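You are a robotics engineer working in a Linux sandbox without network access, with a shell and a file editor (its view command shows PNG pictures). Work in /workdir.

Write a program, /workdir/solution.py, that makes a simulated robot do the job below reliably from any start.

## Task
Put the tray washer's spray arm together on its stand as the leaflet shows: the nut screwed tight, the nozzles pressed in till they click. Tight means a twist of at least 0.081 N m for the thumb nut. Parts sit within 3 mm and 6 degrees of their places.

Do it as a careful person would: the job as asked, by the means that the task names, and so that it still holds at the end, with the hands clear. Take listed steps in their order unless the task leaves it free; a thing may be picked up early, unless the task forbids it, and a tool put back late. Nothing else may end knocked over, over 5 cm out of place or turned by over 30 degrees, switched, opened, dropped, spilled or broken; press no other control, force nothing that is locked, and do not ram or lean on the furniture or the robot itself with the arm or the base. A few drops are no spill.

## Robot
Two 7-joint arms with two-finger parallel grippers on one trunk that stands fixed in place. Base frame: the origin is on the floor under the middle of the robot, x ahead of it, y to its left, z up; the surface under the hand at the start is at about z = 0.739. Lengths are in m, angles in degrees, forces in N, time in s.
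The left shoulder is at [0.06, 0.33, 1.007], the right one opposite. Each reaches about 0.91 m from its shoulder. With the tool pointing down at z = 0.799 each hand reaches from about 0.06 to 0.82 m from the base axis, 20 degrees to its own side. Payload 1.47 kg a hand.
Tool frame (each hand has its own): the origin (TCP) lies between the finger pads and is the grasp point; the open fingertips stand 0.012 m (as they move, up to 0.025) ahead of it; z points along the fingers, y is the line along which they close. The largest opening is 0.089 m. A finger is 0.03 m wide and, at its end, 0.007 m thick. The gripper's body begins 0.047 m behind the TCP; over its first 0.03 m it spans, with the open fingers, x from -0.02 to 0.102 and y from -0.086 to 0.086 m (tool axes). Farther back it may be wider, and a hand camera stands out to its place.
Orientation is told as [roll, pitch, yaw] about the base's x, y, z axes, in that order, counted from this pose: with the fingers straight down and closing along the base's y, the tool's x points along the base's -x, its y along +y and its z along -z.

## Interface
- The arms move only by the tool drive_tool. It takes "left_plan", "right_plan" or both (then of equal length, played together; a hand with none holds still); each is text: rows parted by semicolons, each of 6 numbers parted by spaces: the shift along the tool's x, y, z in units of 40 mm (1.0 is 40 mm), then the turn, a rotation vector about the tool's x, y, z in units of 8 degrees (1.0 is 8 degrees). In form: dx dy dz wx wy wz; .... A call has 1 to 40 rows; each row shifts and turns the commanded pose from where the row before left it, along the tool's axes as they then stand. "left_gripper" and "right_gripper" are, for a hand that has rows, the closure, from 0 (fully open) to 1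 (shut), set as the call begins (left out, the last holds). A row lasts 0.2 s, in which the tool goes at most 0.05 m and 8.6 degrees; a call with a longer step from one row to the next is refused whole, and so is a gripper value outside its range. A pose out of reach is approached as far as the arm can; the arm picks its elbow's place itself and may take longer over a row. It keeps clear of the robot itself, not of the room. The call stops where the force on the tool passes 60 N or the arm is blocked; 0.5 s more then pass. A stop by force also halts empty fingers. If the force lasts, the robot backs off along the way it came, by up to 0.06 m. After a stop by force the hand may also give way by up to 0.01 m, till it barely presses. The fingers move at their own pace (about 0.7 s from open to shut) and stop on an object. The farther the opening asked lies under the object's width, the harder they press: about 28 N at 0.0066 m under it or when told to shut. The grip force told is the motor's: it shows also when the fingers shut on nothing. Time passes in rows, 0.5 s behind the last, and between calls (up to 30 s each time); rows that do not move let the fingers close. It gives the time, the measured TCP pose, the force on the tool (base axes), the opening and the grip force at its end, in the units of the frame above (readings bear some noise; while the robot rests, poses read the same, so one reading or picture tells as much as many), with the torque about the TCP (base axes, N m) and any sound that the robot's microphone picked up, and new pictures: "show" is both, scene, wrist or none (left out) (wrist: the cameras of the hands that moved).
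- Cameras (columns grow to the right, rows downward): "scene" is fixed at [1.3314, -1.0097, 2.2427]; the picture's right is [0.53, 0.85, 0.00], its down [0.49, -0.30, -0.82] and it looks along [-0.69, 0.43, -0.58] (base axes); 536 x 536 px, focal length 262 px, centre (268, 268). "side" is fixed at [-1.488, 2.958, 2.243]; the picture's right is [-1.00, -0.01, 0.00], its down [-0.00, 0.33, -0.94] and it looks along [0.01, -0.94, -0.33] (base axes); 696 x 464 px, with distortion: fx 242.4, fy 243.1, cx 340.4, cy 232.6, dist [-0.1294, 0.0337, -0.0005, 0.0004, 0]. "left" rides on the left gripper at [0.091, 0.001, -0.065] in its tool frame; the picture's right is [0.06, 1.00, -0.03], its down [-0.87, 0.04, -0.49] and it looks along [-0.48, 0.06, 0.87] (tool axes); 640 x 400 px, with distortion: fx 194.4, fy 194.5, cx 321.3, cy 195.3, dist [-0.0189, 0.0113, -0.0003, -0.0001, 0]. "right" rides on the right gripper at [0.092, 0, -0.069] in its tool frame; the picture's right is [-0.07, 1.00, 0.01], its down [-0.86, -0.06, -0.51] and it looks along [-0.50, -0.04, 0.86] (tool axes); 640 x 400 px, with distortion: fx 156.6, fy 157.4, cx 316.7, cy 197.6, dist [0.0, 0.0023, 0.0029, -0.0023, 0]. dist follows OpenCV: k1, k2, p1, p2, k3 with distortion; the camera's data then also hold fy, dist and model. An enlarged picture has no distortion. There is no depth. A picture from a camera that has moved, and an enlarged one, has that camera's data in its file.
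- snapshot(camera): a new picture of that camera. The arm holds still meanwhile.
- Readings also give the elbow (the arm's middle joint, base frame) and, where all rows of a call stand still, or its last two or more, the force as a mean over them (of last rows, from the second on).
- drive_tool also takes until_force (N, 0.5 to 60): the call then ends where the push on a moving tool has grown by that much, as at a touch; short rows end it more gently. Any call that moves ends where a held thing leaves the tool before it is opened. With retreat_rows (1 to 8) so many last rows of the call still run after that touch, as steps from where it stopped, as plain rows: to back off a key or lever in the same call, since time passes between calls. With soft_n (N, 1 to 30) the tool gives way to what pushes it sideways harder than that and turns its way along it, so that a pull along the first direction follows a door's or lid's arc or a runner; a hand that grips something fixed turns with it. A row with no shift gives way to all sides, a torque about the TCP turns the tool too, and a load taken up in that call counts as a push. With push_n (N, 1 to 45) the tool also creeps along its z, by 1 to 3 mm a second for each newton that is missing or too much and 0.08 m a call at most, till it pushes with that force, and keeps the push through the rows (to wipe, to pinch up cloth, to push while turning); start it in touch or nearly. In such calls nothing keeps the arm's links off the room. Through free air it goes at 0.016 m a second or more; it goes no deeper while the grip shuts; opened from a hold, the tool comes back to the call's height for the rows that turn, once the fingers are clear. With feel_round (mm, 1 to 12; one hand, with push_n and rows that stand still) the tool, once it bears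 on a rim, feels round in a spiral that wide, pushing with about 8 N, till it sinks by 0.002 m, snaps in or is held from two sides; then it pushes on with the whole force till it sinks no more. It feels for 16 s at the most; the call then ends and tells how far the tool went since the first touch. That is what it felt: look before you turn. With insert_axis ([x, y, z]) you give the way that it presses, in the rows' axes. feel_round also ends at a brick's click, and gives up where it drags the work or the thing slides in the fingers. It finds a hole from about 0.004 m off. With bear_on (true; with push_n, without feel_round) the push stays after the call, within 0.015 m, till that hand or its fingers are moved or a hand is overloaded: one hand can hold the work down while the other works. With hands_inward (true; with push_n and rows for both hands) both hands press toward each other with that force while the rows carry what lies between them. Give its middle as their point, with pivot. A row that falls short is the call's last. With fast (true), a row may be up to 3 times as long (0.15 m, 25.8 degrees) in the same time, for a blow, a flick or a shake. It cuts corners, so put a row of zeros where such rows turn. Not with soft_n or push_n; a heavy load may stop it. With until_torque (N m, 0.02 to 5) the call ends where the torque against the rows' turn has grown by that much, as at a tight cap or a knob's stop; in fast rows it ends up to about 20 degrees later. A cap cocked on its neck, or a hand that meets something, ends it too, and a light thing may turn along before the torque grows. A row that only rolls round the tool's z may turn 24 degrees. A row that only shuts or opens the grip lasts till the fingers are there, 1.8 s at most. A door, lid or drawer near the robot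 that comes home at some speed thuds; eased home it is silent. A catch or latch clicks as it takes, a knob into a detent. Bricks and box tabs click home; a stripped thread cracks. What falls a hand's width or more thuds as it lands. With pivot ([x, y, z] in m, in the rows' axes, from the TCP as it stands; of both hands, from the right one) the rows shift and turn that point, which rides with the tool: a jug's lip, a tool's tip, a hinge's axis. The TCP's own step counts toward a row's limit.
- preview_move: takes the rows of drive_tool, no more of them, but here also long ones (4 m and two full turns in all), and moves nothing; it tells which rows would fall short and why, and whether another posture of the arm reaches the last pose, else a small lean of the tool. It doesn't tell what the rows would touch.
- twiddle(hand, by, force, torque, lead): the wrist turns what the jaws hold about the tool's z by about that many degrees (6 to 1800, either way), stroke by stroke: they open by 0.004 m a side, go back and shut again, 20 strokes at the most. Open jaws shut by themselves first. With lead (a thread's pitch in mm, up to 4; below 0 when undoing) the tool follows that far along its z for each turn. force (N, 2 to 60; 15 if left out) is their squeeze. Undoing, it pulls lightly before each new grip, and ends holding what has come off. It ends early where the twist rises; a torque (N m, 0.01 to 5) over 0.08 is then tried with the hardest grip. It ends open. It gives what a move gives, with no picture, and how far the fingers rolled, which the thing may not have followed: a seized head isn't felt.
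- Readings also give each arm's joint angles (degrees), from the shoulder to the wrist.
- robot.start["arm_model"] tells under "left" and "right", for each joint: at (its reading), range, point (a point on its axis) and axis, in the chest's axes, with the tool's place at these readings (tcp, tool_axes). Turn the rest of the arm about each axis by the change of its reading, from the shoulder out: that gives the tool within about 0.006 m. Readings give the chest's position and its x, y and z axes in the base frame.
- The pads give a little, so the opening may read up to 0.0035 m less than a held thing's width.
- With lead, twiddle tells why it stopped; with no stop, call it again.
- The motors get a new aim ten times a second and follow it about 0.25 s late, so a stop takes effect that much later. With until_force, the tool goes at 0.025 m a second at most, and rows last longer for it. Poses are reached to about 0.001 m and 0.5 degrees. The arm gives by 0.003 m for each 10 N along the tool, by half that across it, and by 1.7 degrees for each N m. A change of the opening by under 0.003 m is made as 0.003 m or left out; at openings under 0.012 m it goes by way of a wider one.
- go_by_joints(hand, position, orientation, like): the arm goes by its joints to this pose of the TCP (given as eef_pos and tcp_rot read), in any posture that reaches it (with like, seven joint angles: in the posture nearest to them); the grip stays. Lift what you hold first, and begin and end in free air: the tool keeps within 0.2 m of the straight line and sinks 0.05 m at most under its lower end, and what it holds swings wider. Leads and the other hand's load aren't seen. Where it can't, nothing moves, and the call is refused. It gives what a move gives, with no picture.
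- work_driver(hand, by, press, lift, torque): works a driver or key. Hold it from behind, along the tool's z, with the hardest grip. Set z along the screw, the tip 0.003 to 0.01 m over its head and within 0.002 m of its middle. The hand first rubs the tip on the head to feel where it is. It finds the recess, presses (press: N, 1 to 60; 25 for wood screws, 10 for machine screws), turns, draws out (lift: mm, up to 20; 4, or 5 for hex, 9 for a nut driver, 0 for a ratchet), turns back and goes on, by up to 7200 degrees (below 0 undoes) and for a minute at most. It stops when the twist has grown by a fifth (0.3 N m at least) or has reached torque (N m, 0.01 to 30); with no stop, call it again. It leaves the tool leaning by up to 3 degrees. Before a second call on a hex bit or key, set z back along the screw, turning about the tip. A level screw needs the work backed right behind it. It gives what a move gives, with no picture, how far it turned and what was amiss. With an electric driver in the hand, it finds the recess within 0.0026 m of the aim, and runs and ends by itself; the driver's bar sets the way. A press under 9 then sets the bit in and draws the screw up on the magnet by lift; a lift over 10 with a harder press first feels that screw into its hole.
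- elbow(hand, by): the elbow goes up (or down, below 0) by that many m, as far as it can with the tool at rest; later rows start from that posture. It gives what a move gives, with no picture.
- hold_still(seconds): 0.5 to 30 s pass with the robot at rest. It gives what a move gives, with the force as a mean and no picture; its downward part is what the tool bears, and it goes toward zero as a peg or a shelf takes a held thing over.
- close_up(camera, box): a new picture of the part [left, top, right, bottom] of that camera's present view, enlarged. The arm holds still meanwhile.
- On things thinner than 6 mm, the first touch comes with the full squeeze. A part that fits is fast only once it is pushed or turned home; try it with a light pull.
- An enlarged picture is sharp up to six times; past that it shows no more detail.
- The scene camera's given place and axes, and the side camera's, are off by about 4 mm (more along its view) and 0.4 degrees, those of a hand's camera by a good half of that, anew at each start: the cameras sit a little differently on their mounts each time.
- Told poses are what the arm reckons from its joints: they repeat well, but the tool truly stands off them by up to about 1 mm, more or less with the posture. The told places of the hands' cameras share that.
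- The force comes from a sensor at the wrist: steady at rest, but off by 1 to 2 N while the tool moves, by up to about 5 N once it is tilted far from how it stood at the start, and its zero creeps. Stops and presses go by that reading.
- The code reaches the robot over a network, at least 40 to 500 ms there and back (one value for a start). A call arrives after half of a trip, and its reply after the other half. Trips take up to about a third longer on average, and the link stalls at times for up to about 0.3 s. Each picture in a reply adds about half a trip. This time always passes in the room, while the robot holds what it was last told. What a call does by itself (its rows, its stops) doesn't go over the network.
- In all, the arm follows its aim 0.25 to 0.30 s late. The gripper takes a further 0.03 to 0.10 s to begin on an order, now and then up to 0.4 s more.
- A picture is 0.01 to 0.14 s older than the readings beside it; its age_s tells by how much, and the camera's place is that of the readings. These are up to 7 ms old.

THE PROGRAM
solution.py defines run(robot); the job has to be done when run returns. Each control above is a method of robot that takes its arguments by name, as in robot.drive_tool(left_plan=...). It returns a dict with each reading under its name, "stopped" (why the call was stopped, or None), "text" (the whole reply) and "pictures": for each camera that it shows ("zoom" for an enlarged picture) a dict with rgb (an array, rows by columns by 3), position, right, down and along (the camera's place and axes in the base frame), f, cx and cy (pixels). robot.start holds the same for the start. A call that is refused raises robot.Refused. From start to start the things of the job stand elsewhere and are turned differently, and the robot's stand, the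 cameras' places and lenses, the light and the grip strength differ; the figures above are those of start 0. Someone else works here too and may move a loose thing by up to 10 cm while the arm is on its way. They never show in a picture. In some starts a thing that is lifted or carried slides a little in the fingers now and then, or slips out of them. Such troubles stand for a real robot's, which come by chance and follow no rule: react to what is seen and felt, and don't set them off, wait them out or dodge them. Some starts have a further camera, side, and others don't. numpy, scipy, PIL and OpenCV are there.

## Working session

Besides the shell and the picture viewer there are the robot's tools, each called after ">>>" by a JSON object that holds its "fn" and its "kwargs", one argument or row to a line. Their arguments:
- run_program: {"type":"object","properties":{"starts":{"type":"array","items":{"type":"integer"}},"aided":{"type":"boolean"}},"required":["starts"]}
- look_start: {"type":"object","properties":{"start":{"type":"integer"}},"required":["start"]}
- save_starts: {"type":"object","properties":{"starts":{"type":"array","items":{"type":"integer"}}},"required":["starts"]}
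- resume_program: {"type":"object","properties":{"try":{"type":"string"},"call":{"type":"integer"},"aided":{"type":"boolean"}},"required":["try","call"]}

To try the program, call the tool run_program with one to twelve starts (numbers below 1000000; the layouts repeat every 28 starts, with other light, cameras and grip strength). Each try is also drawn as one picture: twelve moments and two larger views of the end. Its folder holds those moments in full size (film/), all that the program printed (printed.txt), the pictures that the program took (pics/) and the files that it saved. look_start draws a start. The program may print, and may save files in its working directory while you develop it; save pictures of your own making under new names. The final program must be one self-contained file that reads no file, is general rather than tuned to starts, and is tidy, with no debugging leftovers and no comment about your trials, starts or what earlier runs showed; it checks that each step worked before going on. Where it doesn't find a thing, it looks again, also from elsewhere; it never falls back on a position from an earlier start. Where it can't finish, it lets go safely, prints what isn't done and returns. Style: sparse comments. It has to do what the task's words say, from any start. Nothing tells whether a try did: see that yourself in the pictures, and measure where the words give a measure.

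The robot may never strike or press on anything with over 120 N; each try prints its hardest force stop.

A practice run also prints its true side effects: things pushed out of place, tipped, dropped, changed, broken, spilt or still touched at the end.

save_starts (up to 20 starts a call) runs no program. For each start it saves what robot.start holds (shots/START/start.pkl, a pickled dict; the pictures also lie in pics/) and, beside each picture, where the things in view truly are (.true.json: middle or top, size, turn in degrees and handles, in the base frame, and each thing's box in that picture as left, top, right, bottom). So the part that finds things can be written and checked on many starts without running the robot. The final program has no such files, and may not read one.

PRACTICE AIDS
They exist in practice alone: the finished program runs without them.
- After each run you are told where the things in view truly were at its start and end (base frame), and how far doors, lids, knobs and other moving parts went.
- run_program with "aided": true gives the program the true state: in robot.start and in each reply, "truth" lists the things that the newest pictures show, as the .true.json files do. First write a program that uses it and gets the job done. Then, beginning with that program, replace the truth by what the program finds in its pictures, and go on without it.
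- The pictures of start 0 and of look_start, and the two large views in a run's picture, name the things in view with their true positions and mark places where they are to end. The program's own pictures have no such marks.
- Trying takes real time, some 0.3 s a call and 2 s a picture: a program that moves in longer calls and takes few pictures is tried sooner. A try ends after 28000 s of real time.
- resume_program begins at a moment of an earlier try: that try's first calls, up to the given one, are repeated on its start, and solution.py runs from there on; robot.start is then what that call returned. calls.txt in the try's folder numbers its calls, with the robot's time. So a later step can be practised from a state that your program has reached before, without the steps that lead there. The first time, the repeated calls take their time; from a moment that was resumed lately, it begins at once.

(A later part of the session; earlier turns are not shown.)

```bash
cd /workdir && cat src/e_parts.py src/f_find.py src/g_leaflet.py
```

```text
# ---------------------------------------------------------------- the parts

MM = 0.001
PROFILES = {  # (radius, height) in mm from foot to top, before scaling
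    "stand": [(85, 0), (85, 11), (22, 11), (20.8, 42), (7.4, 42), (7.7, 80.5), (3.7, 85), (3.7, 95.5), (2.8, 96.5)],
    "ring": [(16.05, 0.1), (16, 10.7), (8.7, 10.7)],
    "nut": [(10.7, 0.3), (10.7, 4.5), (13.6, 4.5), (13.6, 14.5), (8.45, 15), (4.2, 15)],
    "nozzle": [(4.6, 1.2), (4.8, 10), (9, 10), (9.15, 21.4), (5.7, 26.4)],
}
KIND = {"yellow": "ring", "black": "ring", "green": "nut", "red": "nozzle", "blue": "nozzle",
        "bar": "bar", "stand": "stand"}
HEIGHT = {"stand": 96, "ring": 10.7, "nut": 15, "nozzle": 26, "bar": 18.7}
WIDTH = {"stand": 170, "ring": 32, "nut": 27.5, "nozzle": 18, "bar": 34.3}
COLLAR, STEM, HOLDER_FLOOR, BAR_LENGTH, END_CAP, SOCKET_RADIUS = 42.3, 10, 6.5, 341.4, 6.1, 5.0
SOCKETS = tuple(47.7 * k for k in (-3, -2, -1, 1, 2, 3))


class Part:
    """A part's shape at a pose: foot is the middle of its underside, axes[:, 2] its own up."""

    def __init__(self, name, foot, scale, axes=None):
        self.name, self.kind, self.scale = name, KIND[name], scale
        self.foot = np.array(foot, float)
        self.axes = np.eye(3) if axes is None else axes
        self.height, self.width = HEIGHT[self.kind] * MM * scale, WIDTH[self.kind] * MM * scale
        self.middle = self.foot + self.axes[:, 2] * self.height / 2
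        self.top = self.foot + self.axes[:, 2] * self.height
        self.upright = self.axes[2, 2] > 0.9

    def __str__(self):
        return self.kind if self.name == self.kind else f"{self.name} {self.kind}"

    def at(self, mm):
        return self.foot + np.asarray(mm, float) * MM * self.scale @ self.axes.T

    def moved(self, shift=(0, 0, 0), rotation=np.eye(3), about=None):
        about = self.middle if about is None else about
        return Part(self.name, about + rotation @ (self.foot - about) + shift, self.scale, rotation @ self.axes)

    def carried(self, old, new):
        """Where it is after the tool that holds it has gone from pose old to pose new."""
        return self.moved(new[0] - old[0], new[1] @ old[1].T, old[0])

    def outline(self, view, above=-1.0):
        eye = (view.origin - self.foot) @ self.axes / (MM * self.scale)
        points, tangents, visible = bar_edges(eye) if self.kind == "bar" else turned_edges(PROFILES[self.kind], eye)
        return self.at(points), tangents @ self.axes.T, visible & (points[:, 2] > above)

    def skin(self, grow=0.0):
        """Points whose hull holds the part."""
        if self.kind == "bar":
            a, b = BAR_LENGTH / 2 + grow, WIDTH["bar"] / 2 + grow
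            return self.at(grid(np.linspace(-a, a, 17), [-b, b], [-grow, HEIGHT["bar"] + grow]))
        return self.at(np.vstack([circle(r + grow, h + dh, 12)[0]
                                  for r, h in PROFILES[self.kind] for dh in (-grow, grow)]))

    def solid(self):
        if self.kind == "bar":
            return balls(self.at(grid(np.linspace(-162, 162, 24), [-9, 9], [10])), 0.011)
        if self.kind == "stand":
            return np.vstack([balls(self.at(np.vstack([circle(r, 0, r // 2)[0] for r in (32, 50, 68)])), 0.011),
                              balls(self.at(circle(80, 6, 64)[0]), 0.006),
                              balls(self.at([[0, 0, 15], [0, 0, 30]]), 0.024),
                              balls(self.at(grid([0], [0], [58, 68, 78, 89])), 0.009)])
        return balls(self.top - self.axes[:, 2] * 0.007, self.width / 2 + 0.001)

    def span(self, pose):
        """Its size between the fingers of a tool at this pose."""
        return float(np.ptp(self.skin() @ pose[1][:, 1])) if not self.upright else self.width


def balls(points, radius):
    points = np.reshape(points, (-1, 3))
    return np.c_[points, np.full(len(points), radius)]


def circle(radius, height, count, x=0.0):
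    a = np.arange(count) * 2 * np.pi / count
    c, s, zero = np.cos(a), np.sin(a), np.zeros(count)
    return np.stack([x + radius * c, radius * s, zero + height], 1), np.stack([-s, c, zero], 1)


def turned_edges(profile, eye):
    """The rims and flanks of a turned body, and which of their points the eye sees."""
    edges = [circle(r, h, 36 if r > 5 else 18) for r, h in profile]
    walls = [(a, b) for a, b in zip(profile, profile[1:]) if b[1] > a[1]]
    off_axis = max(np.hypot(eye[0], eye[1]), 1e-6)
    flanks_seen = []
    for (r0, h0), (r1, h1) in walls:
        reach = (r0 + (r1 - r0) * (eye[2] - h0) / (h1 - h0)) / off_axis
        sides = [heading(bearing(eye) + s * np.degrees(np.arccos(np.clip(reach, -1, 1)))) for s in (-1, 1)]
        edges.append(lines([(d * r0 + UP * h0, d * r1 + UP * h1) for d in sides], int(min(12, (h1 - h0) / 2 + 1))))
        flanks_seen += [abs(reach) < 0.8] * len(edges[-1][0])
    points, tangents = (np.vstack(a) for a in zip(*edges))
    visible = np.r_[np.ones(len(points) - len(flanks_seen), bool), flanks_seen]
    way = eye - points
    nearest = -(points[:, :2] * way[:, :2]).sum(1) / ((way[:, :2] ** 2).sum(1) + 1e-9)
    for (r0, h0), (r1, h1) in walls:
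        enter, leave = np.sort([(h - points[:, 2]) / (way[:, 2] + 1e-9) for h in (h0 + 0.1, h1 - 0.1)], 0)
        t = np.clip(nearest, np.maximum(enter, 0), leave)
        x, y, z = (points + way * t[:, None]).T
        visible &= (leave <= 0) | (np.hypot(x, y) > r0 + (r1 - r0) * (z - h0) / (h1 - h0) - 0.15)
    return points, tangents, visible


def bar_edges(eye):
    a, b, h = BAR_LENGTH / 2, WIDTH["bar"] / 2, HEIGHT["bar"]
    edges = [circle(SOCKET_RADIUS, h, 24, x) + (eye[2] > h,) for x in SOCKETS] + [circle(8.2, h, 32) + (eye[2] > h,)]
    for s in (-1, 1):
        edges.append(lines([[(s * (a - END_CAP), -b, h), (s * (a - END_CAP), b, h)]], 10) + (eye[2] > h,))
        for z, open_face in ((h, eye[2] > h), (0, eye[2] < 0)):
            edges.append(lines([[(-a, s * b, z), (a, s * b, z)]], 28) + (open_face or s * eye[1] > b,))
            edges.append(lines([[(s * a, -b, z), (s * a, b, z)]], 6) + (open_face or s * eye[0] > a,))
    return (np.vstack([e[0] for e in edges]), np.vstack([e[1] for e in edges]),
            np.concatenate([np.full(len(e[0]), e[2]) for e in edges]))


def fit_part(views, part, shifts, turns=(), growth=0.0, about=None, above=-1.0):
    """The part moved by up to the given shifts and turns (rotation vectors) and resized, to match the pictures."""
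    shifts, turns = np.reshape(shifts, (-1, 3)), np.reshape(turns, (-1, 3))
    n, m = len(shifts), len(turns)

    def placed(x):
        new = part.moved(x[:n] @ shifts, rot(x[n:n + m] @ turns), about)
        return Part(part.name, new.foot, part.scale * (1 + growth * x[-1]), new.axes)

    count = n + m + (growth > 0)
    x, quality = fit(views, lambda x, view: placed(x).outline(view, above), np.zeros(count), np.ones(count),
                     (1, 0.4, 0.15) if count < 3 else (1, 0.6, 0.3, 0.15))
    return placed(x), quality


def fit_attitude(views, part):
    """A turned part matched to the pictures at any tilt; one that nearly stands or lies is set so."""
    def refit(guess, reach):
        return fit_part(views, guess, np.eye(3) * reach, guess.axes[:, :2].T * reach * 75)

    tilts = [(0, 0), (0, 180)] + [(yaw, 90) for yaw in range(0, 360, 30)] + [(yaw, 45) for yaw in range(0, 360, 45)]
    rough = sorted((refit(part.moved(rotation=turn(heading(yaw), tilt)), 0.004) for yaw, tilt in tilts),
                   key=lambda found: -found[1])
    seen, quality = best_fit(refit(guess, 0.002) for guess, _ in rough[:5])
    up = seen.axes[:, 2] * (np.sign(seen.axes[2, 2]) if part.kind == "ring" else 1)
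    tilt = angle_between(up, UP)
    tilt -= wrap(tilt, 90) * (abs(wrap(tilt, 90)) < 10)
    return part.moved(seen.middle - part.middle, turn(heading(bearing(up) + 90), tilt)), quality


def coloured(view, part):
    """Whether the picture has the part's colour within its outline; black is the lack of any."""
    inside = view.hull(part.skin()) & (view.open > 0)
    if inside.sum() < 20:
        return False
    shares = {name: view.colours.like(name)[inside].mean() for name in HUES}
    return shares[part.name] > 0.25 if part.name in shares else max(shares.values()) < 0.35


def best_fit(fits):
    return max(fits, key=lambda found: found[1], default=(None, 0.0))


def level(reach):
    return [[reach, 0, 0], [0, reach, 0]]


# ---------------------------------------------------------------- searching the table

class Area:
    """A level grid onto which pictures are laid, so that what lies at that height agrees between them."""

    def __init__(self, centre=(0.65, 0.0), half=(0.42, 0.68), cell=0.003):
        xs, ys = (np.arange(c - h, c + h, cell) for c, h in zip(centre, np.broadcast_to(half, 2)))
        self.cell = cell
        self.points = grid(xs, ys, [0.0]).reshape(len(xs), len(ys), 3)

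    def layers(self, views, z, image_of):
        """Each view's image on the grid, with the weight that it deserves there."""
        for view in views:
            points = self.points + UP * z
            pixels = view.project(points)
            distance = np.linalg.norm(points - view.origin, axis=-1)
            steep = ramp((view.origin[2] - z) / distance, 0.3, 0.75)
            weight = (view.sample(view.open, pixels) > 0.99) * steep * (0.5 / np.maximum(distance, 0.3))
            yield view.sample(image_of(view), pixels), weight.astype(np.float32)

    def blend(self, views, z, image_of, treat=lambda layer: layer):
        total, weights = 0.0, 0.08
        for layer, weight in self.layers(views, z, image_of):
            total, weights = total + treat(layer) * weight, weights + weight
        return total / weights

    def disc(self, radius, hole=-1.0):
        n = int(radius / self.cell)
        r = np.hypot(*np.mgrid[-n:n + 1, -n:n + 1]) * self.cell
        return ((r <= radius) & (r > hole)).astype(np.uint8)

    def mean(self, layer, radius, hole=-1.0):
        kernel = self.disc(radius, hole).astype(np.float32)
        return cv2.filter2D(layer, -1, kernel / kernel.sum())

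    def shifted(self, layer, offset):
        return np.roll(layer, [-int(round(d / self.cell)) for d in offset[:2]], (0, 1))

    def peaks(self, score, least, apart):
        """The best places, best first, as (score, point)."""
        score, found = score.copy(), []
        while score.max() > least and len(found) < 8:
            point = self.points[np.unravel_index(score.argmax(), score.shape)]
            found.append((float(score.max()), point))
            score[np.linalg.norm(self.points - point, axis=-1) < apart] = least
        return found


def spot_stands(views, table):
    area = Area(cell=0.005)
    slate = area.blend(views, table + 0.01, lambda view: view.colours.like("stand"))
    score = area.mean(slate, 0.08, 0.04) - area.mean(slate, 0.115, 0.095)
    return [(s, at_height(p, table)) for s, p in area.peaks(score, 0.3, 0.12)]


def spot_parts(views, area, name, z):
    """Blobs of that part's colour and size whose middle is at height z."""
    radius = WIDTH[KIND[name]] * MM / 2

    def small(layer):
        return layer - cv2.morphologyEx(layer, cv2.MORPH_OPEN, area.disc(radius + 0.009))

    blobs = area.blend(views, z, lambda view: view.colours.like(name), small)
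    score = area.mean(blobs, radius) - 1.5 * area.mean(blobs, radius + 0.018, radius + 0.011)
    return [(s, at_height(p, z)) for s, p in area.peaks(score, 0.2, 0.025)]


def triangulate(views, name, near):
    """Where the lines of sight to the blob of that colour near this point cross, or None."""
    area = Area(near, 0.04, 0.001)
    blobs = [blob for rise in np.arange(-0.012, 0.021, 0.004) for blob in spot_parts(views, area, name, near[2] + rise)]
    if not blobs:
        return None
    _, place = max(blobs, key=lambda blob: blob[0])
    area, normal, moment = Area(place, 0.022, 0.001), np.eye(3) * 0.01, place * 0.01
    for view, (layer, weight) in zip(views, area.layers(views, place[2], lambda view: view.colours.like(name))):
        centre = np.average(area.points.reshape(-1, 3), 0, (layer * weight).ravel() + 1e-6) + UP * place[2]
        ray = unit(centre - view.origin)
        aside = np.eye(3) - np.outer(ray, ray)
        normal, moment = normal + aside, moment + aside @ centre
    return np.linalg.solve(normal, moment)


def spot_bar(views, area, z, scale):
    """The best row of seven dark holes at height z, as (score, middle, yaw)."""
    def holes(layer):
        core = cv2.GaussianBlur(layer, (0, 0), 0.002 / area.cell)
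        around = np.sort([area.shifted(core, heading(a) * 0.011) for a in range(0, 360, 45)], 0)
        return ramp(around[1] - core, 0.01, 0.15)

    found = area.blend(views, z, lambda view: view.colours.light,
                       lambda layer: cv2.dilate(holes(layer), area.disc(0.0035)))
    found = cv2.GaussianBlur(found, (0, 0), 1.0)
    best = (0.0, None, None)
    for yaw in np.arange(0, 180, 1.5):
        way = heading(yaw) * MM * scale
        row = [area.shifted(found, way * x) for x in SOCKETS]
        gaps = sum(area.shifted(found, way * x) for x in range(-120, 121, 48))
        score = (sum(row) + found - gaps + 2 * sum(np.minimum(row[i], row[5 - i]) for i in range(3))) / 13
        if score.max() > best[0]:
            best = (float(score.max()), at_height(area.points[np.unravel_index(score.argmax(), score.shape)], z), yaw)
    return best


def spot_clutter(views, table):
    """Points that fill the tall coloured things on the table."""
    cell, heights = 0.02, np.arange(0.045, 0.2, 0.02)
    points = Area(half=(0.46, 0.7), cell=cell).points[:, :, None] + UP * (table + heights)[:, None]
    seen, filled = 0, 0
    for view in views:
        vivid = cv2.morphologyEx((view.colours.saturation > 0.38).astype(np.float32), cv2.MORPH_CLOSE, np.ones((7, 7)))
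        shown = view.shows(points)
        seen, filled = seen + shown, filled + (shown & (view.sample(vivid, view.project(points)) > 0.5))
    solid = (seen >= 3) & (filled >= 0.85 * seen)
    labels, count = ndimage.label(solid)
    grounded = [i for i in range(1, count + 1) if (labels[:, :, 0] == i).sum() >= 5]
    solid = np.maximum.accumulate(np.isin(labels, grounded)[:, :, ::-1], 2)[:, :, ::-1]
    shell = solid & ~ndimage.binary_erosion(solid)
    return np.vstack([points[shell], points[:, :, 0][solid[:, :, 0]] - UP * 0.025])


# ---------------------------------------------------------------- the leaflet

class Leaflet:
    """A sheet leaning back on its prop. Places on it are (across, down), each from 0 to 1."""

    DISCS = [(0.14, 0.308, 0.096, 0.072), (0.262, 0.88, 0.106, 0.076), (0.742, 0.845, 0.08, 0.111)]
    TELLING = [(0.36, 0.11), (0.97, 0.11), (0.36, 0.27), (0.88, 0.27), (0.6, 0.42), (0.08, 0.76), (0.5, 0.87), (0.9, 0.87)]
    INK = {0.31: (0.08, 0.2), 0.78: (0.742,), 0.91: (0.2, 0.32, 0.742)}
    PAPER = {0.31: (0.265, 0.52, 0.71), 0.55: (0.8, 0.92), 0.78: (0.47, 0.6, 0.9), 0.91: (0.08, 0.44, 0.6, 0.9)}

    def __init__(self, x, y, facing, width, table):
        self.pose, self.table = (x, y, facing, width), table
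        self.foot, self.front = np.array([x, y, table]), heading(facing)
        self.across = heading(facing + 90) * width
        self.up = (UP * 0.866 - self.front * 0.5) * 0.722 * width
        self.normal = unit(np.cross(self.across, self.up))
        self.corners = self.at([[0, 0], [1, 0], [1, 1], [0, 1]])
        self.heel = self.at([[0, 1], [1, 1]]) - self.front * 0.46 * width

    def at(self, places):
        places = np.asarray(places, float)
        return self.foot + (places[..., :1] - 0.5) * self.across + (1 - places[..., 1:]) * self.up

    def solid(self, depth):
        """Points that lie this deep under the faces of the sheet and its prop."""
        edge = depth / norm(self.across)
        sheet = self.at(grid(np.linspace(edge, 1 - edge, 29), np.linspace(0, 1, 21)))
        back = sheet + np.outer((sheet[:, 2] - self.table) / self.up[2] - 1, self.corners[3] - self.heel[0])
        sheet, back, ends = sheet - self.normal * depth, back - UP * depth, np.r_[:21, -21:0]
        return np.vstack([sheet, back[::2]] + [sheet[ends] + (back - sheet)[ends] * t for t in np.arange(1, 8) / 8])

    def outline(self):
        edges = [lines(list(zip(self.corners, np.roll(self.corners, 1, 0))), 12)]
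        ring, along = (a[:, :2] for a in circle(1, 0, 32))
        for u, v, *radii in self.DISCS:
            points = self.at((u, v) + ring * radii)
            edges.append((points, unit(self.at((u, v) + (ring + along) * radii) - points)))
        return tuple(np.vstack(a) for a in zip(*edges)) + (True,)

    def fitted(self, views, reach):
        views = [view for view in views if self.faces(view) > 0.2] or views
        pose, quality = fit(views, lambda x, view: Leaflet(*x, self.table).outline(), self.pose,
                            [reach, reach, 250 * reach, 1.5 * reach], (1, 0.6, 0.3, 0.15))
        return Leaflet(*pose, self.table), quality

    def faces(self, camera):
        return float(unit(camera.origin - self.at([0.5, 0.6])) @ self.normal)

    @classmethod
    def spot(cls, views, table):
        """The leaflet whose drawings and edges match the pictures best, or None."""
        area, guesses = Area(cell=0.006), []
        for width in (0.385, 0.415, 0.445):
            rows = {v: table + (1 - v) * 0.625 * width for v in cls.PAPER}
            light = {v: area.blend(views, z, lambda view: ramp(view.colours.light, -0.6, 0.2) - 0.5)
                     for v, z in rows.items()}
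            for facing in range(0, 360, 4):
                sheet = cls(0, 0, facing, width, 0)
                ink, paper = (np.mean([area.shifted(light[v], sheet.at([u, v])) for v in marks for u in marks[v]], 0)
                              for marks in (cls.INK, cls.PAPER))
                best = np.unravel_index((paper - ink).argmax(), ink.shape)
                guesses.append((float((paper - ink)[best]), *area.points[best][:2], facing, width))
        fits = [cls(*guess[1:], table).fitted(views, 0.014) for guess in sorted(guesses)[-5:]]
        leaflet, quality = best_fit(fits)
        return leaflet if quality > 0.3 else None

    def shares(self, view, names, places):
        """How much of each colour the picture shows around these places."""
        paper = self.at(grid(np.linspace(0.03, 0.97, 30), np.linspace(0.12, 0.97, 20)))
        paper = view.sample(view.tone, view.project(paper))[view.shows(paper)]
        if len(paper) < 200:
            return np.zeros(len(names))
        patch = grid(np.linspace(-0.016, 0.016, 15), np.linspace(-0.025, 0.025, 17))
        points = self.at(np.asarray(places)[:, None] + patch)
        colours = Colours(view.sample(view.tone, view.project(points)), paper)
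        return np.array([(colours.like(name) * view.shows(points)).mean() for name in names])

    @staticmethod
    def read(sightings):
        """The rings in order, the nozzle colours in order and each socket's colour; None if unclear."""
        def vote(names, places):
            shares = sum(leaflet.shares(view, names, places) for leaflet, view in sightings)
            return names[shares.argmax()] if shares.max() > 2.5 * shares.min() + 0.02 else None

        rings = [vote(("yellow", "black"), [(u, 0.248), (u + 0.095, 0.136)]) for u in (0.38, 0.86)]
        order = [vote(("red", "blue"), [(u, 0.424)]) for u in (0.477, 0.717)]
        sockets = [vote(("red", "blue"), [(0.263 + 0.0553 * k, 0.772 + 0.0134 * k), (0.742 + 0.0453 * k, 0.845)])
                   for k in (-3, -2, -1, 1, 2, 3)]
        clear = None not in rings + order + sockets and rings[0] != rings[1] and order[0] != order[1]
        return (rings, order, sockets) if clear else None
```

```bash
cd /workdir && cat src/h_hand.py
```

```text
# ---------------------------------------------------------------- hands

ORIGIN = (np.zeros(3), np.eye(3))
WIDEST = 0.089
STILL = "0 0 0 0 0 0"
FINGER_EDGES = np.array([[(15.5, 8, -18.7), (15.5, 11.3, -18.7)], [(15.5, 7.3, -2), (15.5, 7.3, -16)],
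                         [(15.5, 2.5, -1.8), (15.5, 6.6, -1.8)], [(12, 0.1, -1.5), (-12, 0.1, -1.5)],
                         [(-14.4, 0.1, -3), (-14.4, 0.1, -22)]])
LEVERS = np.array([0.7, 0.7, 0.5, 0.5, 0.3, 0.3, 0.15])


def box_gap(points, radii, boxes):
    """The least gap between balls and boxes, each box given as its lowest and highest corner."""
    outside = np.maximum(np.maximum(boxes[:, :1] - points, points - boxes[:, 1:]), 0)
    return float((np.sqrt((outside ** 2).sum(2)) - radii).min(initial=1.0))


def part_gap(part, obstacles):
    half = np.array([BAR_LENGTH * MM * part.scale if part.kind == "bar" else part.width, part.width, part.height]) / 2
    return box_gap((obstacles[:, :3] - part.middle) @ part.axes, obstacles[:, 3], np.array([[-half, half]]))


def gripper_boxes(opening):
    w, tip = opening / 2, tip_length(opening)
    finger = np.array([[(-0.015, w, tip - 0.017), (0.015, w + 0.008, tip)],
                       [(-0.015, w, tip - 0.04), (0.015, w + 0.013, tip - 0.017)]])
    return np.vstack([finger, np.sort(finger * [1, -1, 1], 1), [
        [(-0.018, -w - 0.03, -0.047), (0.018, w + 0.03, tip - 0.042)],
        [(-0.022, -w - 0.042, -0.11), (0.022, w + 0.042, -0.047)],
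        [(-0.042, -0.052, -0.28), (0.042, 0.052, -0.075)],
        [(0.0, -0.048, -0.11), (0.105, 0.048, -0.047)]]])


class Rig:
    def __init__(self, robot):
        self.robot, self.state = robot, dict(robot.start)
        self.clicks = 0

    def call(self, control, **arguments):
        try:
            reply = getattr(self.robot, control)(**arguments)
        except self.robot.Refused as refusal:
            raise Trouble(f"{control} was refused: {refusal}") from refusal
        self.state.update(reply)
        self.clicks += any(sound in str(reply.get("heard")) for sound in ("snap", "click"))
        return reply


class Hand:
    def __init__(self, rig, name):
        self.rig, self.name, self.side = rig, name, SIDE[name]
        self.arm = Kinematics(rig.state["arm_model"][name], np.array(rig.state["chest position"]))
        self.mount = Camera(rig.robot.start["pictures"][name]).carried(self.pose, ORIGIN)
        self.mount_error = np.zeros(4)
        self.held = None

    def reading(self, what):
        return np.array(self.rig.state[f"{self.name}_{what}"], float)

    @property
    def pose(self):
        turned = Rotation.from_euler("xyz", self.reading("tcp_rot"), degrees=True)
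        return self.reading("eef_pos"), turned.as_matrix() @ TOOL_DOWN

    @property
    def opening(self):
        return float(self.reading("width"))

    @property
    def joints(self):
        return np.radians(self.reading("joint angles"))

    @property
    def force(self):
        return self.reading("contact_force")

    def twist(self, point):
        """The torque on the tool about the upright line through this point."""
        return float((self.reading("ft_torque") + np.cross(self.pose[0] - point, self.force))[2])

    def holding(self):
        return self.held.carried(ORIGIN, self.pose)

    def hold(self, part):
        self.held = part.carried(self.pose, ORIGIN)

    def check_load(self):
        if self.held and self.opening < 0.4 * self.holding().span(self.pose):
            lost, self.held = self.held, None
            raise Trouble(f"the {lost} has left the fingers")

    def camera(self, pose=None):
        return self.mount.carried(ORIGIN, pose or self.pose)

    def view(self, picture):
        p, R = self.pose
        roll = turn(R[:, 2], self.mount_error[3])
        true = {axis: roll @ picture[axis] for axis in ("right", "down", "along")}
        true["position"] = p + roll @ (picture["position"] - p + R @ self.mount_error[:3])
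        return View({**picture, **true}, (p, R), self.opening)

    def look(self, points=None):
        """A picture, enlarged to these points if any are given."""
        camera = self.camera()
        if points is None or not camera.frames(points).any():
            return self.view(self.rig.call("snapshot", camera=self.name)["pictures"][self.name])
        size = np.array([camera.width, camera.height])
        pixels = camera.project(points)
        pixels = np.clip(pixels[pixels[:, 0] > -9e3], 0, size)
        half = size / 2 * np.clip((np.ptp(pixels, axis=0) / size).max(), 1 / 6, 0.95)
        middle = np.clip((pixels.min(0) + pixels.max(0)) / 2, half, size - half)
        box = [int(v) for v in np.r_[middle - half, middle + half]]
        return self.view(self.rig.call("close_up", camera=self.name, box=box)["pictures"]["zoom"])

    def calibrate(self):
        """Finds how the camera truly sits (shift, roll) from where it shows the fingertips."""
        def outline(x, _):
            roll = turn(UP, x[3])
            return p + (points @ roll - x[:3]) @ R.T, tangents @ roll @ R.T, True

        self.grip(0.05)
        p, R = self.pose
        edges = FINGER_EDGES * MM + [0, self.opening / 2, tip_length(self.opening)]
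        points, tangents = lines(np.vstack([edges, edges * [1, -1, 1]]), 10)
        view = self.look(p + grid([-0.02, 0.02], [-0.04, 0.04], [0.005, 0.028]) @ R.T)
        view.open[:] = 1
        error, quality = fit([view], outline, np.zeros(4), [0.009, 0.009, 0.009, 1.5], (1, 0.6, 0.3, 0.15, 0.07))
        self.grip(WIDEST)
        if quality > 0.45:
            self.mount_error += error

    # ---- moving

    def rows(self, poses):
        rows, (p, R) = [], self.pose
        for next_p, next_R in poses:
            row = np.r_[(next_p - p) @ R / 0.04, np.degrees(rot_vector(R.T @ next_R)) / 8]
            rows.append(" ".join(f"{v:.5f}" for v in row))
            p, R = next_p, next_R
        return rows

    def drive(self, rows, **options):
        for i in range(0, len(rows), 40):
            reply = self.rig.call("drive_tool", **{f"{self.name}_plan": ";".join(rows[i:i + 40])}, **options)
            self.check_load()
            if reply["stopped"]:
                break
        return reply

    def shift(self, by, step=0.02, **options):
        p, R = self.pose
        return self.drive(self.rows(between((p, R), (p + by, R), step, 8)), **options)

    def swing(self, point, degrees, step, **options):
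        """Turns the tool about the upright line through this point."""
        p, R = self.pose
        turns = [turn(UP, angle) for angle in np.linspace(0, degrees, 2 + int(abs(degrees) / step - 0.01))[1:]]
        return self.drive(self.rows([(point + T @ (p - point), T @ R) for T in turns]), **options)

    def worry(self, move, laps):
        """Aims off by this shift and turn while the aim runs round a small circle, then comes back."""
        p, R = self.pose
        circling = [(p + move[:3] + heading(a) * 0.0028, rot(move[3:]) @ R) for a in range(0, 360 * laps + 1, 45)]
        self.drive(self.rows(circling + [(p, R)]))

    def settle(self, goal, within=0.0007, tries=4):
        for _ in range(tries):
            p, R = self.pose
            if norm(goal[0] - p) < within and norm(rot_vector(R.T @ goal[1])) < 0.01:
                break
            self.drive(self.rows(between((p, R), goal, 0.02, 8)))
        if norm(goal[0] - self.pose[0]) > 0.005:
            raise Trouble(f"the {self.name} hand does not reach its place")

    def grip(self, opening):
        if opening > self.opening:
            self.held = None
        return self.drive([STILL], **{f"{self.name}_gripper": float(np.clip(1 - opening / WIDEST, 0, 1))})

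    # ---- planning

    def links(self, q):
        points = self.arm.forward(q)[0]
        return np.vstack([np.linspace(points[i], points[i + 1], n, endpoint=False)
                          for i, n in ((2, 4), (3, 2), (4, 9), (5, 2), (6, 1))])

    def solid(self, pose=None):
        """Balls that hold the arm as it is, or as it would be at this pose."""
        (p, R), q = pose or self.pose, self.arm.elbow_up(pose) if pose else self.joints
        return np.vstack([balls(self.links(q), 0.07),
                          balls(p + np.array([[0, 0, -0.02], [0.04, 0, -0.08], [0, 0, -0.17]]) @ R.T, 0.09)])

    def clearance(self, q, pose, obstacles, table, opening, held):
        """The least gap that arm, gripper and load leave to the table and to the obstacles (balls)."""
        p, R = pose
        boxes = gripper_boxes(opening)
        near = obstacles[np.linalg.norm(obstacles[:, :3] - (p - 0.1 * R[:, 2]), axis=1) < 0.24 + obstacles[:, 3]]
        gaps = [box_gap((near[:, :3] - p) @ R, near[:, 3], boxes),
                p[2] + (boxes[4:] * R[2]).min(1).sum(1).min() - table - 0.004,
                (cdist(self.links(q), obstacles[:, :3]) - obstacles[:, 3]).min() - 0.052]
        if held:
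            gaps.append(part_gap(held.carried(ORIGIN, pose), obstacles))
        return min(gaps)

    def effort(self, pose):
        """A small cost for the way from here to the pose."""
        roll = wrap(self.arm.sense * (bearing(pose[0] - self.arm.shoulder) - tool_yaw(pose)) - 180)
        return norm(pose[0] - self.reading("eef_pos")) + abs(roll - self.reading("joint angles")[6]) / 250

    def strain(self, poses, obstacles, table, opening, held=None):
        """How cramped or stretched the arm is at these poses; infinite if it cannot take one of them."""
        worst = 0.0
        for pose in poses:
            q = self.arm.elbow_up(pose)
            gap = -1 if q is None else self.clearance(q, pose, obstacles, table, opening, held)
            if gap < 0:
                return np.inf
            _, _, _, elbow, twist, bend, roll = np.abs(np.degrees(q))
            worst = max(worst, 4 * ramp(gap, 0.025, 0) ** 2 + 4 * ramp(elbow, 60, 30) ** 2 + 3 * ramp(twist, 35, 80)
                        + 4 * ramp(bend, 30, 8) + 4 * ramp(roll, 140, 172))
        return worst

    def plain_ways(self, goal):
        """Straight to the goal or up, across and down, each way as the poses to stop at."""
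        ends = (self.pose, goal)
        heights = min(p[2] for p, _ in ends) + np.array([0, 0.02, 0.05, 0.09, 0.14, 0.2, 0.28])
        return [[(at_height(p, z), R) for p, R in ends if p[2] < z] + [goal] for z in heights]

    def roundabout_ways(self, goal, table):
        ends, random = (self.pose, goal), np.random.default_rng(0)
        for _ in range(80):
            p = (ends[0][0] + goal[0]) / 2 + random.normal(0, 0.13, 3)
            via = (at_height(p, table + random.uniform(0.15, 0.42)),
                   tool_axes(random.uniform(0, 360), random.uniform(-25, 15)))
            first, last = ([raised(end, 0.06)] * random.integers(2) for end in ends)
            yield first + [via] + last + [goal]

    def route(self, goal, obstacles, table):
        """Stops (pose, joints) that lead to the goal clear of the obstacles, or None."""
        def gap(q):
            pose = self.arm.pose(q)
            room = self.clearance(q, pose, obstacles, table, self.opening, self.held)
            return min(room, pose[0][2] - table - 0.05), pose[0]

        def passes(a, b, margin):
            return all(room >= min([margin] + [g - 0.003 + 0.12 * norm(p - end) for g, end in ends])
                       for room, p in map(gap, np.linspace(a, b, 3 + int(norm((b - a) * LEVERS) / 0.015))))

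        final = self.arm.elbow_up(goal)
        if final is None or gap(final)[0] < -0.004:
            return None
        ends = [gap(self.joints), gap(final)]
        plain, roundabout = self.plain_ways(goal), list(self.roundabout_ways(goal, table))
        for ways, margin in ((plain, 0.03), (plain, 0.018), (roundabout, 0.025), (plain + roundabout, 0.008)):
            for poses in ways:
                joints = [self.arm.elbow_up(pose) for pose in poses]
                if all(q is not None for q in joints) and all(
                        passes(a, b, margin) for a, b in zip([self.joints] + joints, joints)):
                    return list(zip(poses, joints))
        return None

    def sweep(self, pose, joints):
        """The poses that the tool passes while the joints turn evenly to these angles."""
        count = 2 + int(np.abs(joints - self.joints).max() / 0.25)
        stops = [self.pose] + [self.arm.pose(q) for q in np.linspace(self.joints, joints, count)[1:-1]] + [pose]
        return [step for a, b in zip(stops, stops[1:]) for step in between(a, b, 0.025, 8)]

    def travel(self, goal, obstacles, table):
        stops = self.route(goal, obstacles, table)
        if stops is None:
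            raise Trouble(f"the {self.name} hand finds no clear way")
        for pose, joints in stops:
            angles = Rotation.from_matrix(pose[1] @ TOOL_DOWN).as_euler("xyz", degrees=True)
            try:
                reply = self.rig.call("go_by_joints", hand=self.name, position=pose[0].tolist(),
                                      orientation=angles.tolist(), like=np.degrees(joints).tolist())
            except Trouble:
                reply = self.drive(self.rows(self.sweep(pose, joints)))
            self.check_load()
            if reply["stopped"]:
                raise Trouble(f"the {self.name} hand was stopped on its way: {reply['stopped']}")
```

```bash
cd /workdir && cat src/i_bench.py
```

```text
# ---------------------------------------------------------------- the workplace

NOMINAL_TABLE = 0.739
SURVEY_HEIGHT = 1.15
BERTH = 0.015
COUNTS = {"bar": 1, "yellow": 1, "green": 1, "red": 2, "blue": 4, "black": 1}


class Bench:
    """What stands where, and the ways of looking for it."""

    def __init__(self, robot):
        self.rig = Rig(robot)
        self.hands = [Hand(self.rig, name) for name in HANDS]
        self.table, self.scale = NOMINAL_TABLE, 1.0
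        self.leaflet = self.stand = None
        self.clutter, self.berth = [], BERTH
        self.loose, self.mounted, self.vacated = [], [], []
        self.failed, self.mistaken = [], []
        self.last_goal = (self.hands[0], self.hands[0].pose)

    def other(self, hand):
        return self.hands[hand is self.hands[0]]

    def in_holder(self, part):
        return part.kind == "nozzle" and part.upright and 0.003 < part.foot[2] - self.table < 0.01

    def obstacles(self, *ignored):
        solids = [balls(self.clutter, 0.004 + self.berth), balls([0, 0, 1], 0.05)]
        if self.leaflet:
            solids.append(balls(self.leaflet.solid(0.011), 0.011 + self.berth))
        if not any(map(self.in_holder, ignored)):
            solids += [balls(part.at(circle(15, 1, 8)[0]), 0.01)
                       for part in filter(self.in_holder, self.loose + self.vacated)]
        return np.vstack(solids + [part.solid() for part in [self.stand] + self.loose + self.mounted
                                   if part and part not in ignored])

    def travel(self, hand, pose):
        hand.travel(pose, np.vstack([self.obstacles(), self.other(hand).solid()]), self.table)

    def park(self, hand):
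        home = np.array([0.52, 0.55 * hand.side, 1.12])
        if norm(hand.pose[0] - home) > 0.02:
            self.travel(hand, (home, tool_axes(180 + 25 * hand.side)))

    def bring(self, hand, pose):
        self.last_goal = (hand, pose)
        self.park(self.other(hand))
        self.travel(hand, pose)

    def best_pose(self, options):
        """The easiest of (cost, (hand, poses)) for an open, empty hand."""
        obstacles = self.obstacles()
        _, best = cheapest(options, lambda option: option[0].strain(option[1], obstacles, self.table, WIDEST))
        if best is None:
            raise Trouble("no hand reaches a place to look from")
        return best

    def misgiving(self, hand, pose):
        """A cost for a pose like those from which this step has failed."""
        return 1.5 * sum(hand is tried and norm((pose[0] - p)[:2]) < 0.03 and angle_between(pose[1][:, 0], R[:, 0]) < 40
                         for tried, (p, R) in self.failed)

    def go_and_look(self, point, avoid=()):
        """Brings a hand to look down on the point, apart from the camera places to avoid; gives that hand."""
        options = []
        for hand in [hand for hand in self.hands if hand.held] or self.hands:
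            for yaw, lean in itertools.product(range(0, 360, 20), (0, -15, -30, -45)):
                pose = (point + UP * 0.085, tool_axes(yaw, lean))
                again = sum(norm(hand.camera(pose).origin - place) < 0.1 for place in avoid)
                options.append((hand.effort(pose) - lean / 15 + 5 * again + self.misgiving(hand, pose), (hand, [pose])))
        hand, (pose,) = self.best_pose(options)
        if not hand.held and hand.opening < 0.04:
            hand.grip(0.045)
        self.bring(hand, pose)
        return hand

    def unblocked(self, view, hand=None, parts=()):
        """The view less what the leaflet, the hand's load and these parts cover."""
        load = [hand.holding()] if hand and hand.held else []
        return view.without(np.vstack([self.leaflet.at(grid(*[np.linspace(0, 1, 12)] * 2)), self.leaflet.heel]),
                            *[part.skin(2) for part in load + list(parts)])

    # ---- the first look round

    def survey(self, variant=0):
        views = []
        x, y, yaw = ((0.5, 0.23, 0), (0.58, 0.3, 35), (0.54, 0.42, 60))[variant % 3]
        for hand in self.hands:
            for turned, lean in ((5, -10), (5, 20), (180, 10), (240, 10)):
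                pose = (np.array([x, y * hand.side, SURVEY_HEIGHT]), tool_axes((yaw + turned) * hand.side, lean))
                hand.travel(pose, np.vstack([self.obstacles(), self.other(hand).solid()]), self.table)
                if not hand.mount_error.any():
                    hand.calibrate()
                views.append(hand.look())
                if lean == 20:
                    views.append(hand.look(grid([0.62, 0.95], [-0.2 * hand.side, 0.45 * hand.side], [self.table])))
        return views

    def explore(self):
        for hand in self.hands:
            hand.grip(WIDEST)
            hand.shift(UP * (SURVEY_HEIGHT - hand.pose[0][2]), 0.04)
        views = []
        for variant in range(3):
            views += self.survey(variant)
            self.leaflet = Leaflet.spot(views, self.table)
            clear = [self.unblocked(view) for view in views] if self.leaflet else []
            stands = spot_stands(clear, self.table) if clear else []
            if stands:
                break
        else:
            raise Trouble("the leaflet or the stand was not found")
        self.stand, _ = fit_part(clear, Part("stand", stands[0][1], 1.0), np.eye(3) * 0.014, growth=0.06)
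        self.table = self.stand.foot[2]
        self.clutter = spot_clutter(clear, self.table)
        self.measure_stand()
        self.leaflet, _ = Leaflet(*self.leaflet.pose, self.table).fitted(views, 0.008)
        self.take_stock(clear, Area(), COUNTS)

    def measure_stand(self):
        """Two pictures from different distances give the stand's place, the parts' scale and the table's height."""
        tried = []
        for _ in range(3):
            options = []
            for hand, yaw, lean, back in itertools.product(self.hands, range(0, 360, 20), (0, -15, 15), (0, 0.06)):
                near = (self.stand.top + UP * 0.055, tool_axes(yaw, lean))
                far = (near[0] + UP * 0.13 - heading(bearing(near[0] - hand.arm.shoulder)) * back, near[1])
                again = sum(norm(hand.camera(near).origin - place) < 0.08 for place in tried)
                options.append((hand.effort(far) + abs(lean) / 15 + 5 * back + 5 * again, (hand, [far, near])))
            hand, poses = self.best_pose(options)
            views = []
            for pose in poses:
                self.bring(hand, pose)
                views.append(hand.look(self.stand.skin(12)))
            tried.append(views[1].origin)
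            stands, qualities = zip(*[fit_part([view], self.stand, np.eye(3) * 0.012) for view in views])
            far, near = (fit_part([view], stand, np.eye(3) * 0.003)[0].foot - view.origin
                         for view, stand in zip(views, stands))
            growth = norm(views[0].origin - views[1].origin) / norm(far - near)
            if min(qualities) > 0.33 and abs(growth - 1) < 0.04:
                self.stand = Part("stand", views[1].origin + near * growth, self.stand.scale * growth)
                self.table, self.scale = self.stand.foot[2], self.stand.scale
                return
        raise Trouble("the stand could not be measured")

    def note_stand(self, place, turned=0.0):
        """Notes that the stand has slid to this place and that what it carries has turned."""
        shift = at_height(place - self.stand.foot, 0)
        self.mounted = [part.moved(shift, turn(UP, turned), self.stand.foot) for part in self.mounted]
        self.stand = self.stand.moved(shift)

    def sight_stand(self, hand):
        """Measures the stand's place anew; gives how much higher than noted this hand's camera shows it."""
        view = self.unblocked(hand.look(self.stand.skin(6)), hand, self.mounted)
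        rough, _ = fit_part([view], self.stand, level(0.016))
        seen, quality = best_fit(fit_part([view], guess, np.eye(3) * 0.004) for guess in (self.stand, rough))
        if quality > 0.36:
            self.note_stand(seen.foot)
            return seen.foot[2] - self.stand.foot[2]
        view = self.unblocked(hand.look(), hand)
        for _, place in spot_stands([view], self.table):
            seen, quality = fit_part([view], Part("stand", place, self.scale), level(0.025))
            if quality > 0.3 and norm(seen.foot - self.stand.foot) < 0.15:
                self.note_stand(seen.foot)
                break
        raise Trouble("the stand is not where it was")

    def read_leaflet(self):
        marks, sightings = self.leaflet.at(Leaflet.TELLING), []
        for _ in range(5):
            options = []
            for hand, lean, (out, aside, z) in itertools.product(self.hands, range(-15, 46, 10), grid(
                    np.arange(-0.05, 0.3, 0.05), [-0.4, -0.2, 0, 0.2, 0.4], [0.24, 0.3, 0.36, 0.42])):
                p = self.leaflet.foot + self.leaflet.front * out + self.leaflet.across * aside + UP * z
                pose = (p, tool_axes(bearing(self.leaflet.at([0.6, 0]) - p), lean))
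                camera = hand.camera(pose)
                rays = marks - camera.origin
                hidden = ~camera.frames(marks, 8) | (rays @ pose[1] @ [1, 0, 0.9] < 0)
                detail = (-unit(rays) @ self.leaflet.normal / np.linalg.norm(rays, axis=1)).min()
                again = sum(norm(camera.origin - view.origin) < 0.1 for _, view in sightings)
                options.append((hand.effort(pose) + 8 / max(detail, 0.1) + 6 * hidden.sum() + 4 * again, (hand, [pose])))
            hand, (pose,) = self.best_pose(options)
            self.bring(hand, pose)
            view = hand.look(self.leaflet.at(grid([-0.03, 1.03], [0.03, 1.03])))
            sightings.append((self.leaflet.fitted([view], 0.008)[0], view))
            reading = Leaflet.read(sightings) or Leaflet.read(sightings[-1:])
            if reading:
                return reading
        raise Trouble("the leaflet could not be read")

    # ---- loose parts

    def lying_at(self, name, place):
        return Part(name, at_height(place, self.table + (KIND[name] == "nozzle") * HOLDER_FLOOR * MM), self.scale)

    def take_stock(self, views, area, names):
        """Notes anew where these loose parts lie, as far as the pictures show them."""
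        for name in names:
            count = COUNTS[name] - sum(part.name == name for part in self.mounted)
            sample = self.lying_at(name, (0, 0))
            if name == "bar":
                score, place, yaw = spot_bar(views, area, sample.top[2], self.scale)
                found = [self.lying_at(name, place).moved(rotation=turn(UP, yaw))] if score > 0.35 else []
            else:
                found = [self.lying_at(name, place)
                         for _, place in spot_parts(views, area, name, sample.top[2] - sample.height / 3)
                         if not any(wrong.name == name and norm((wrong.foot - place)[:2]) < 0.015
                                    for wrong in self.mistaken)]
            if found:
                self.loose = [part for part in self.loose if part.name != name] + found[:count]

    def look_closely(self, hand, part):
        """An enlarged picture of a small part, less the mounted parts of its colour."""
        return hand.look(part.skin(24)).without(*[twin.skin(2) for twin in self.mounted if twin.name == part.name])

    def sight(self, hand, part):
        """The part as a picture shows it near its noted place, or None."""
        if part.kind == "bar":
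            view = hand.look()
            seen, quality = best_fit(fit_part([view], part.moved(part.at([x, 0, 0]) - part.foot), level(0.012), [UP * 0.07])
                                     for x in (0,) + SOCKETS[1:-1])
            return seen if quality > 0.36 else None
        view = self.look_closely(hand, part)
        body = part.top - part.axes[:, 2] * part.height / 3
        blobs = spot_parts([view], Area(body, 0.035, 0.001), part.name, body[2])
        fits = [fit_part([view], part.moved(place - body), level(0.007), [] if part.upright else [UP * 0.2],
                         above=STEM - 0.1 if part.kind == "nozzle" and part.upright else -1)
                for place in [body] + [place for _, place in blobs[:3]]]
        return best_fit((seen, quality - 5 * norm(seen.foot - part.foot))
                        for seen, quality in fits if quality > 0.3 and coloured(view, seen))[0]

    def examine(self, guess):
        """The small part near this guess, however it lies and on whatever, as seen from two sides; or None."""
        views = []
        for _ in range(2):
            hand = self.go_and_look(guess.middle + UP * 0.013, [view.origin for view in views])
            views.append(self.look_closely(hand, guess))
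        middle = triangulate(views, guess.name, guess.middle)
        if middle is None:
            return None
        seen, quality = fit_attitude(views, Part(guess.name, middle - UP * guess.height / 2, self.scale))
        if quality < 0.3 or not any(coloured(view, seen) for view in views):
            return None
        gap = seen.skin()[:, 2].min() - self.table
        return seen.moved(-UP * gap * (gap < 0.003))

    def lying(self, name):
        return [part for part in self.loose if part.name == name]

    def in_sight(self, name):
        """Whether such a part is known to lie loose or to be held."""
        return self.lying(name) or any(hand.held for hand in self.hands)

    def confirm(self, hand, part):
        """The part measured from close by, if it still lies where it was noted; else the notes are put right."""
        seen = self.sight(hand, part)
        if seen is None:
            self.mistaken.append(part)
            self.look_round(hand, part)
            return None
        self.loose[self.loose.index(part)] = seen
        return seen if norm(seen.foot - part.foot) < 0.012 else None

    def look_round(self, hand, part):
        self.loose.remove(part)
        view = self.unblocked(hand.look(), hand, self.mounted)
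        names = ("red", "blue") if part.kind == "nozzle" else (part.name,)
        self.take_stock([view], Area(part.foot, 0.32 if part.kind == "bar" else 0.2, 0.002), names)

    def search(self, name, variant):
        for hand in self.hands:
            hand.grip(WIDEST)
        views = [self.unblocked(view, None, self.mounted) for view in self.survey(variant)]
        self.mistaken = []
        for _ in range(3):
            self.take_stock(views, Area(), [name])
            for guess in self.lying(name) * (name != "bar"):
                self.loose.remove(guess)
                self.mistaken.append(guess)
                with suppress(Trouble):
                    self.loose += filter(None, [self.examine(guess)])
            if self.lying(name):
                break
        self.mistaken = []
```

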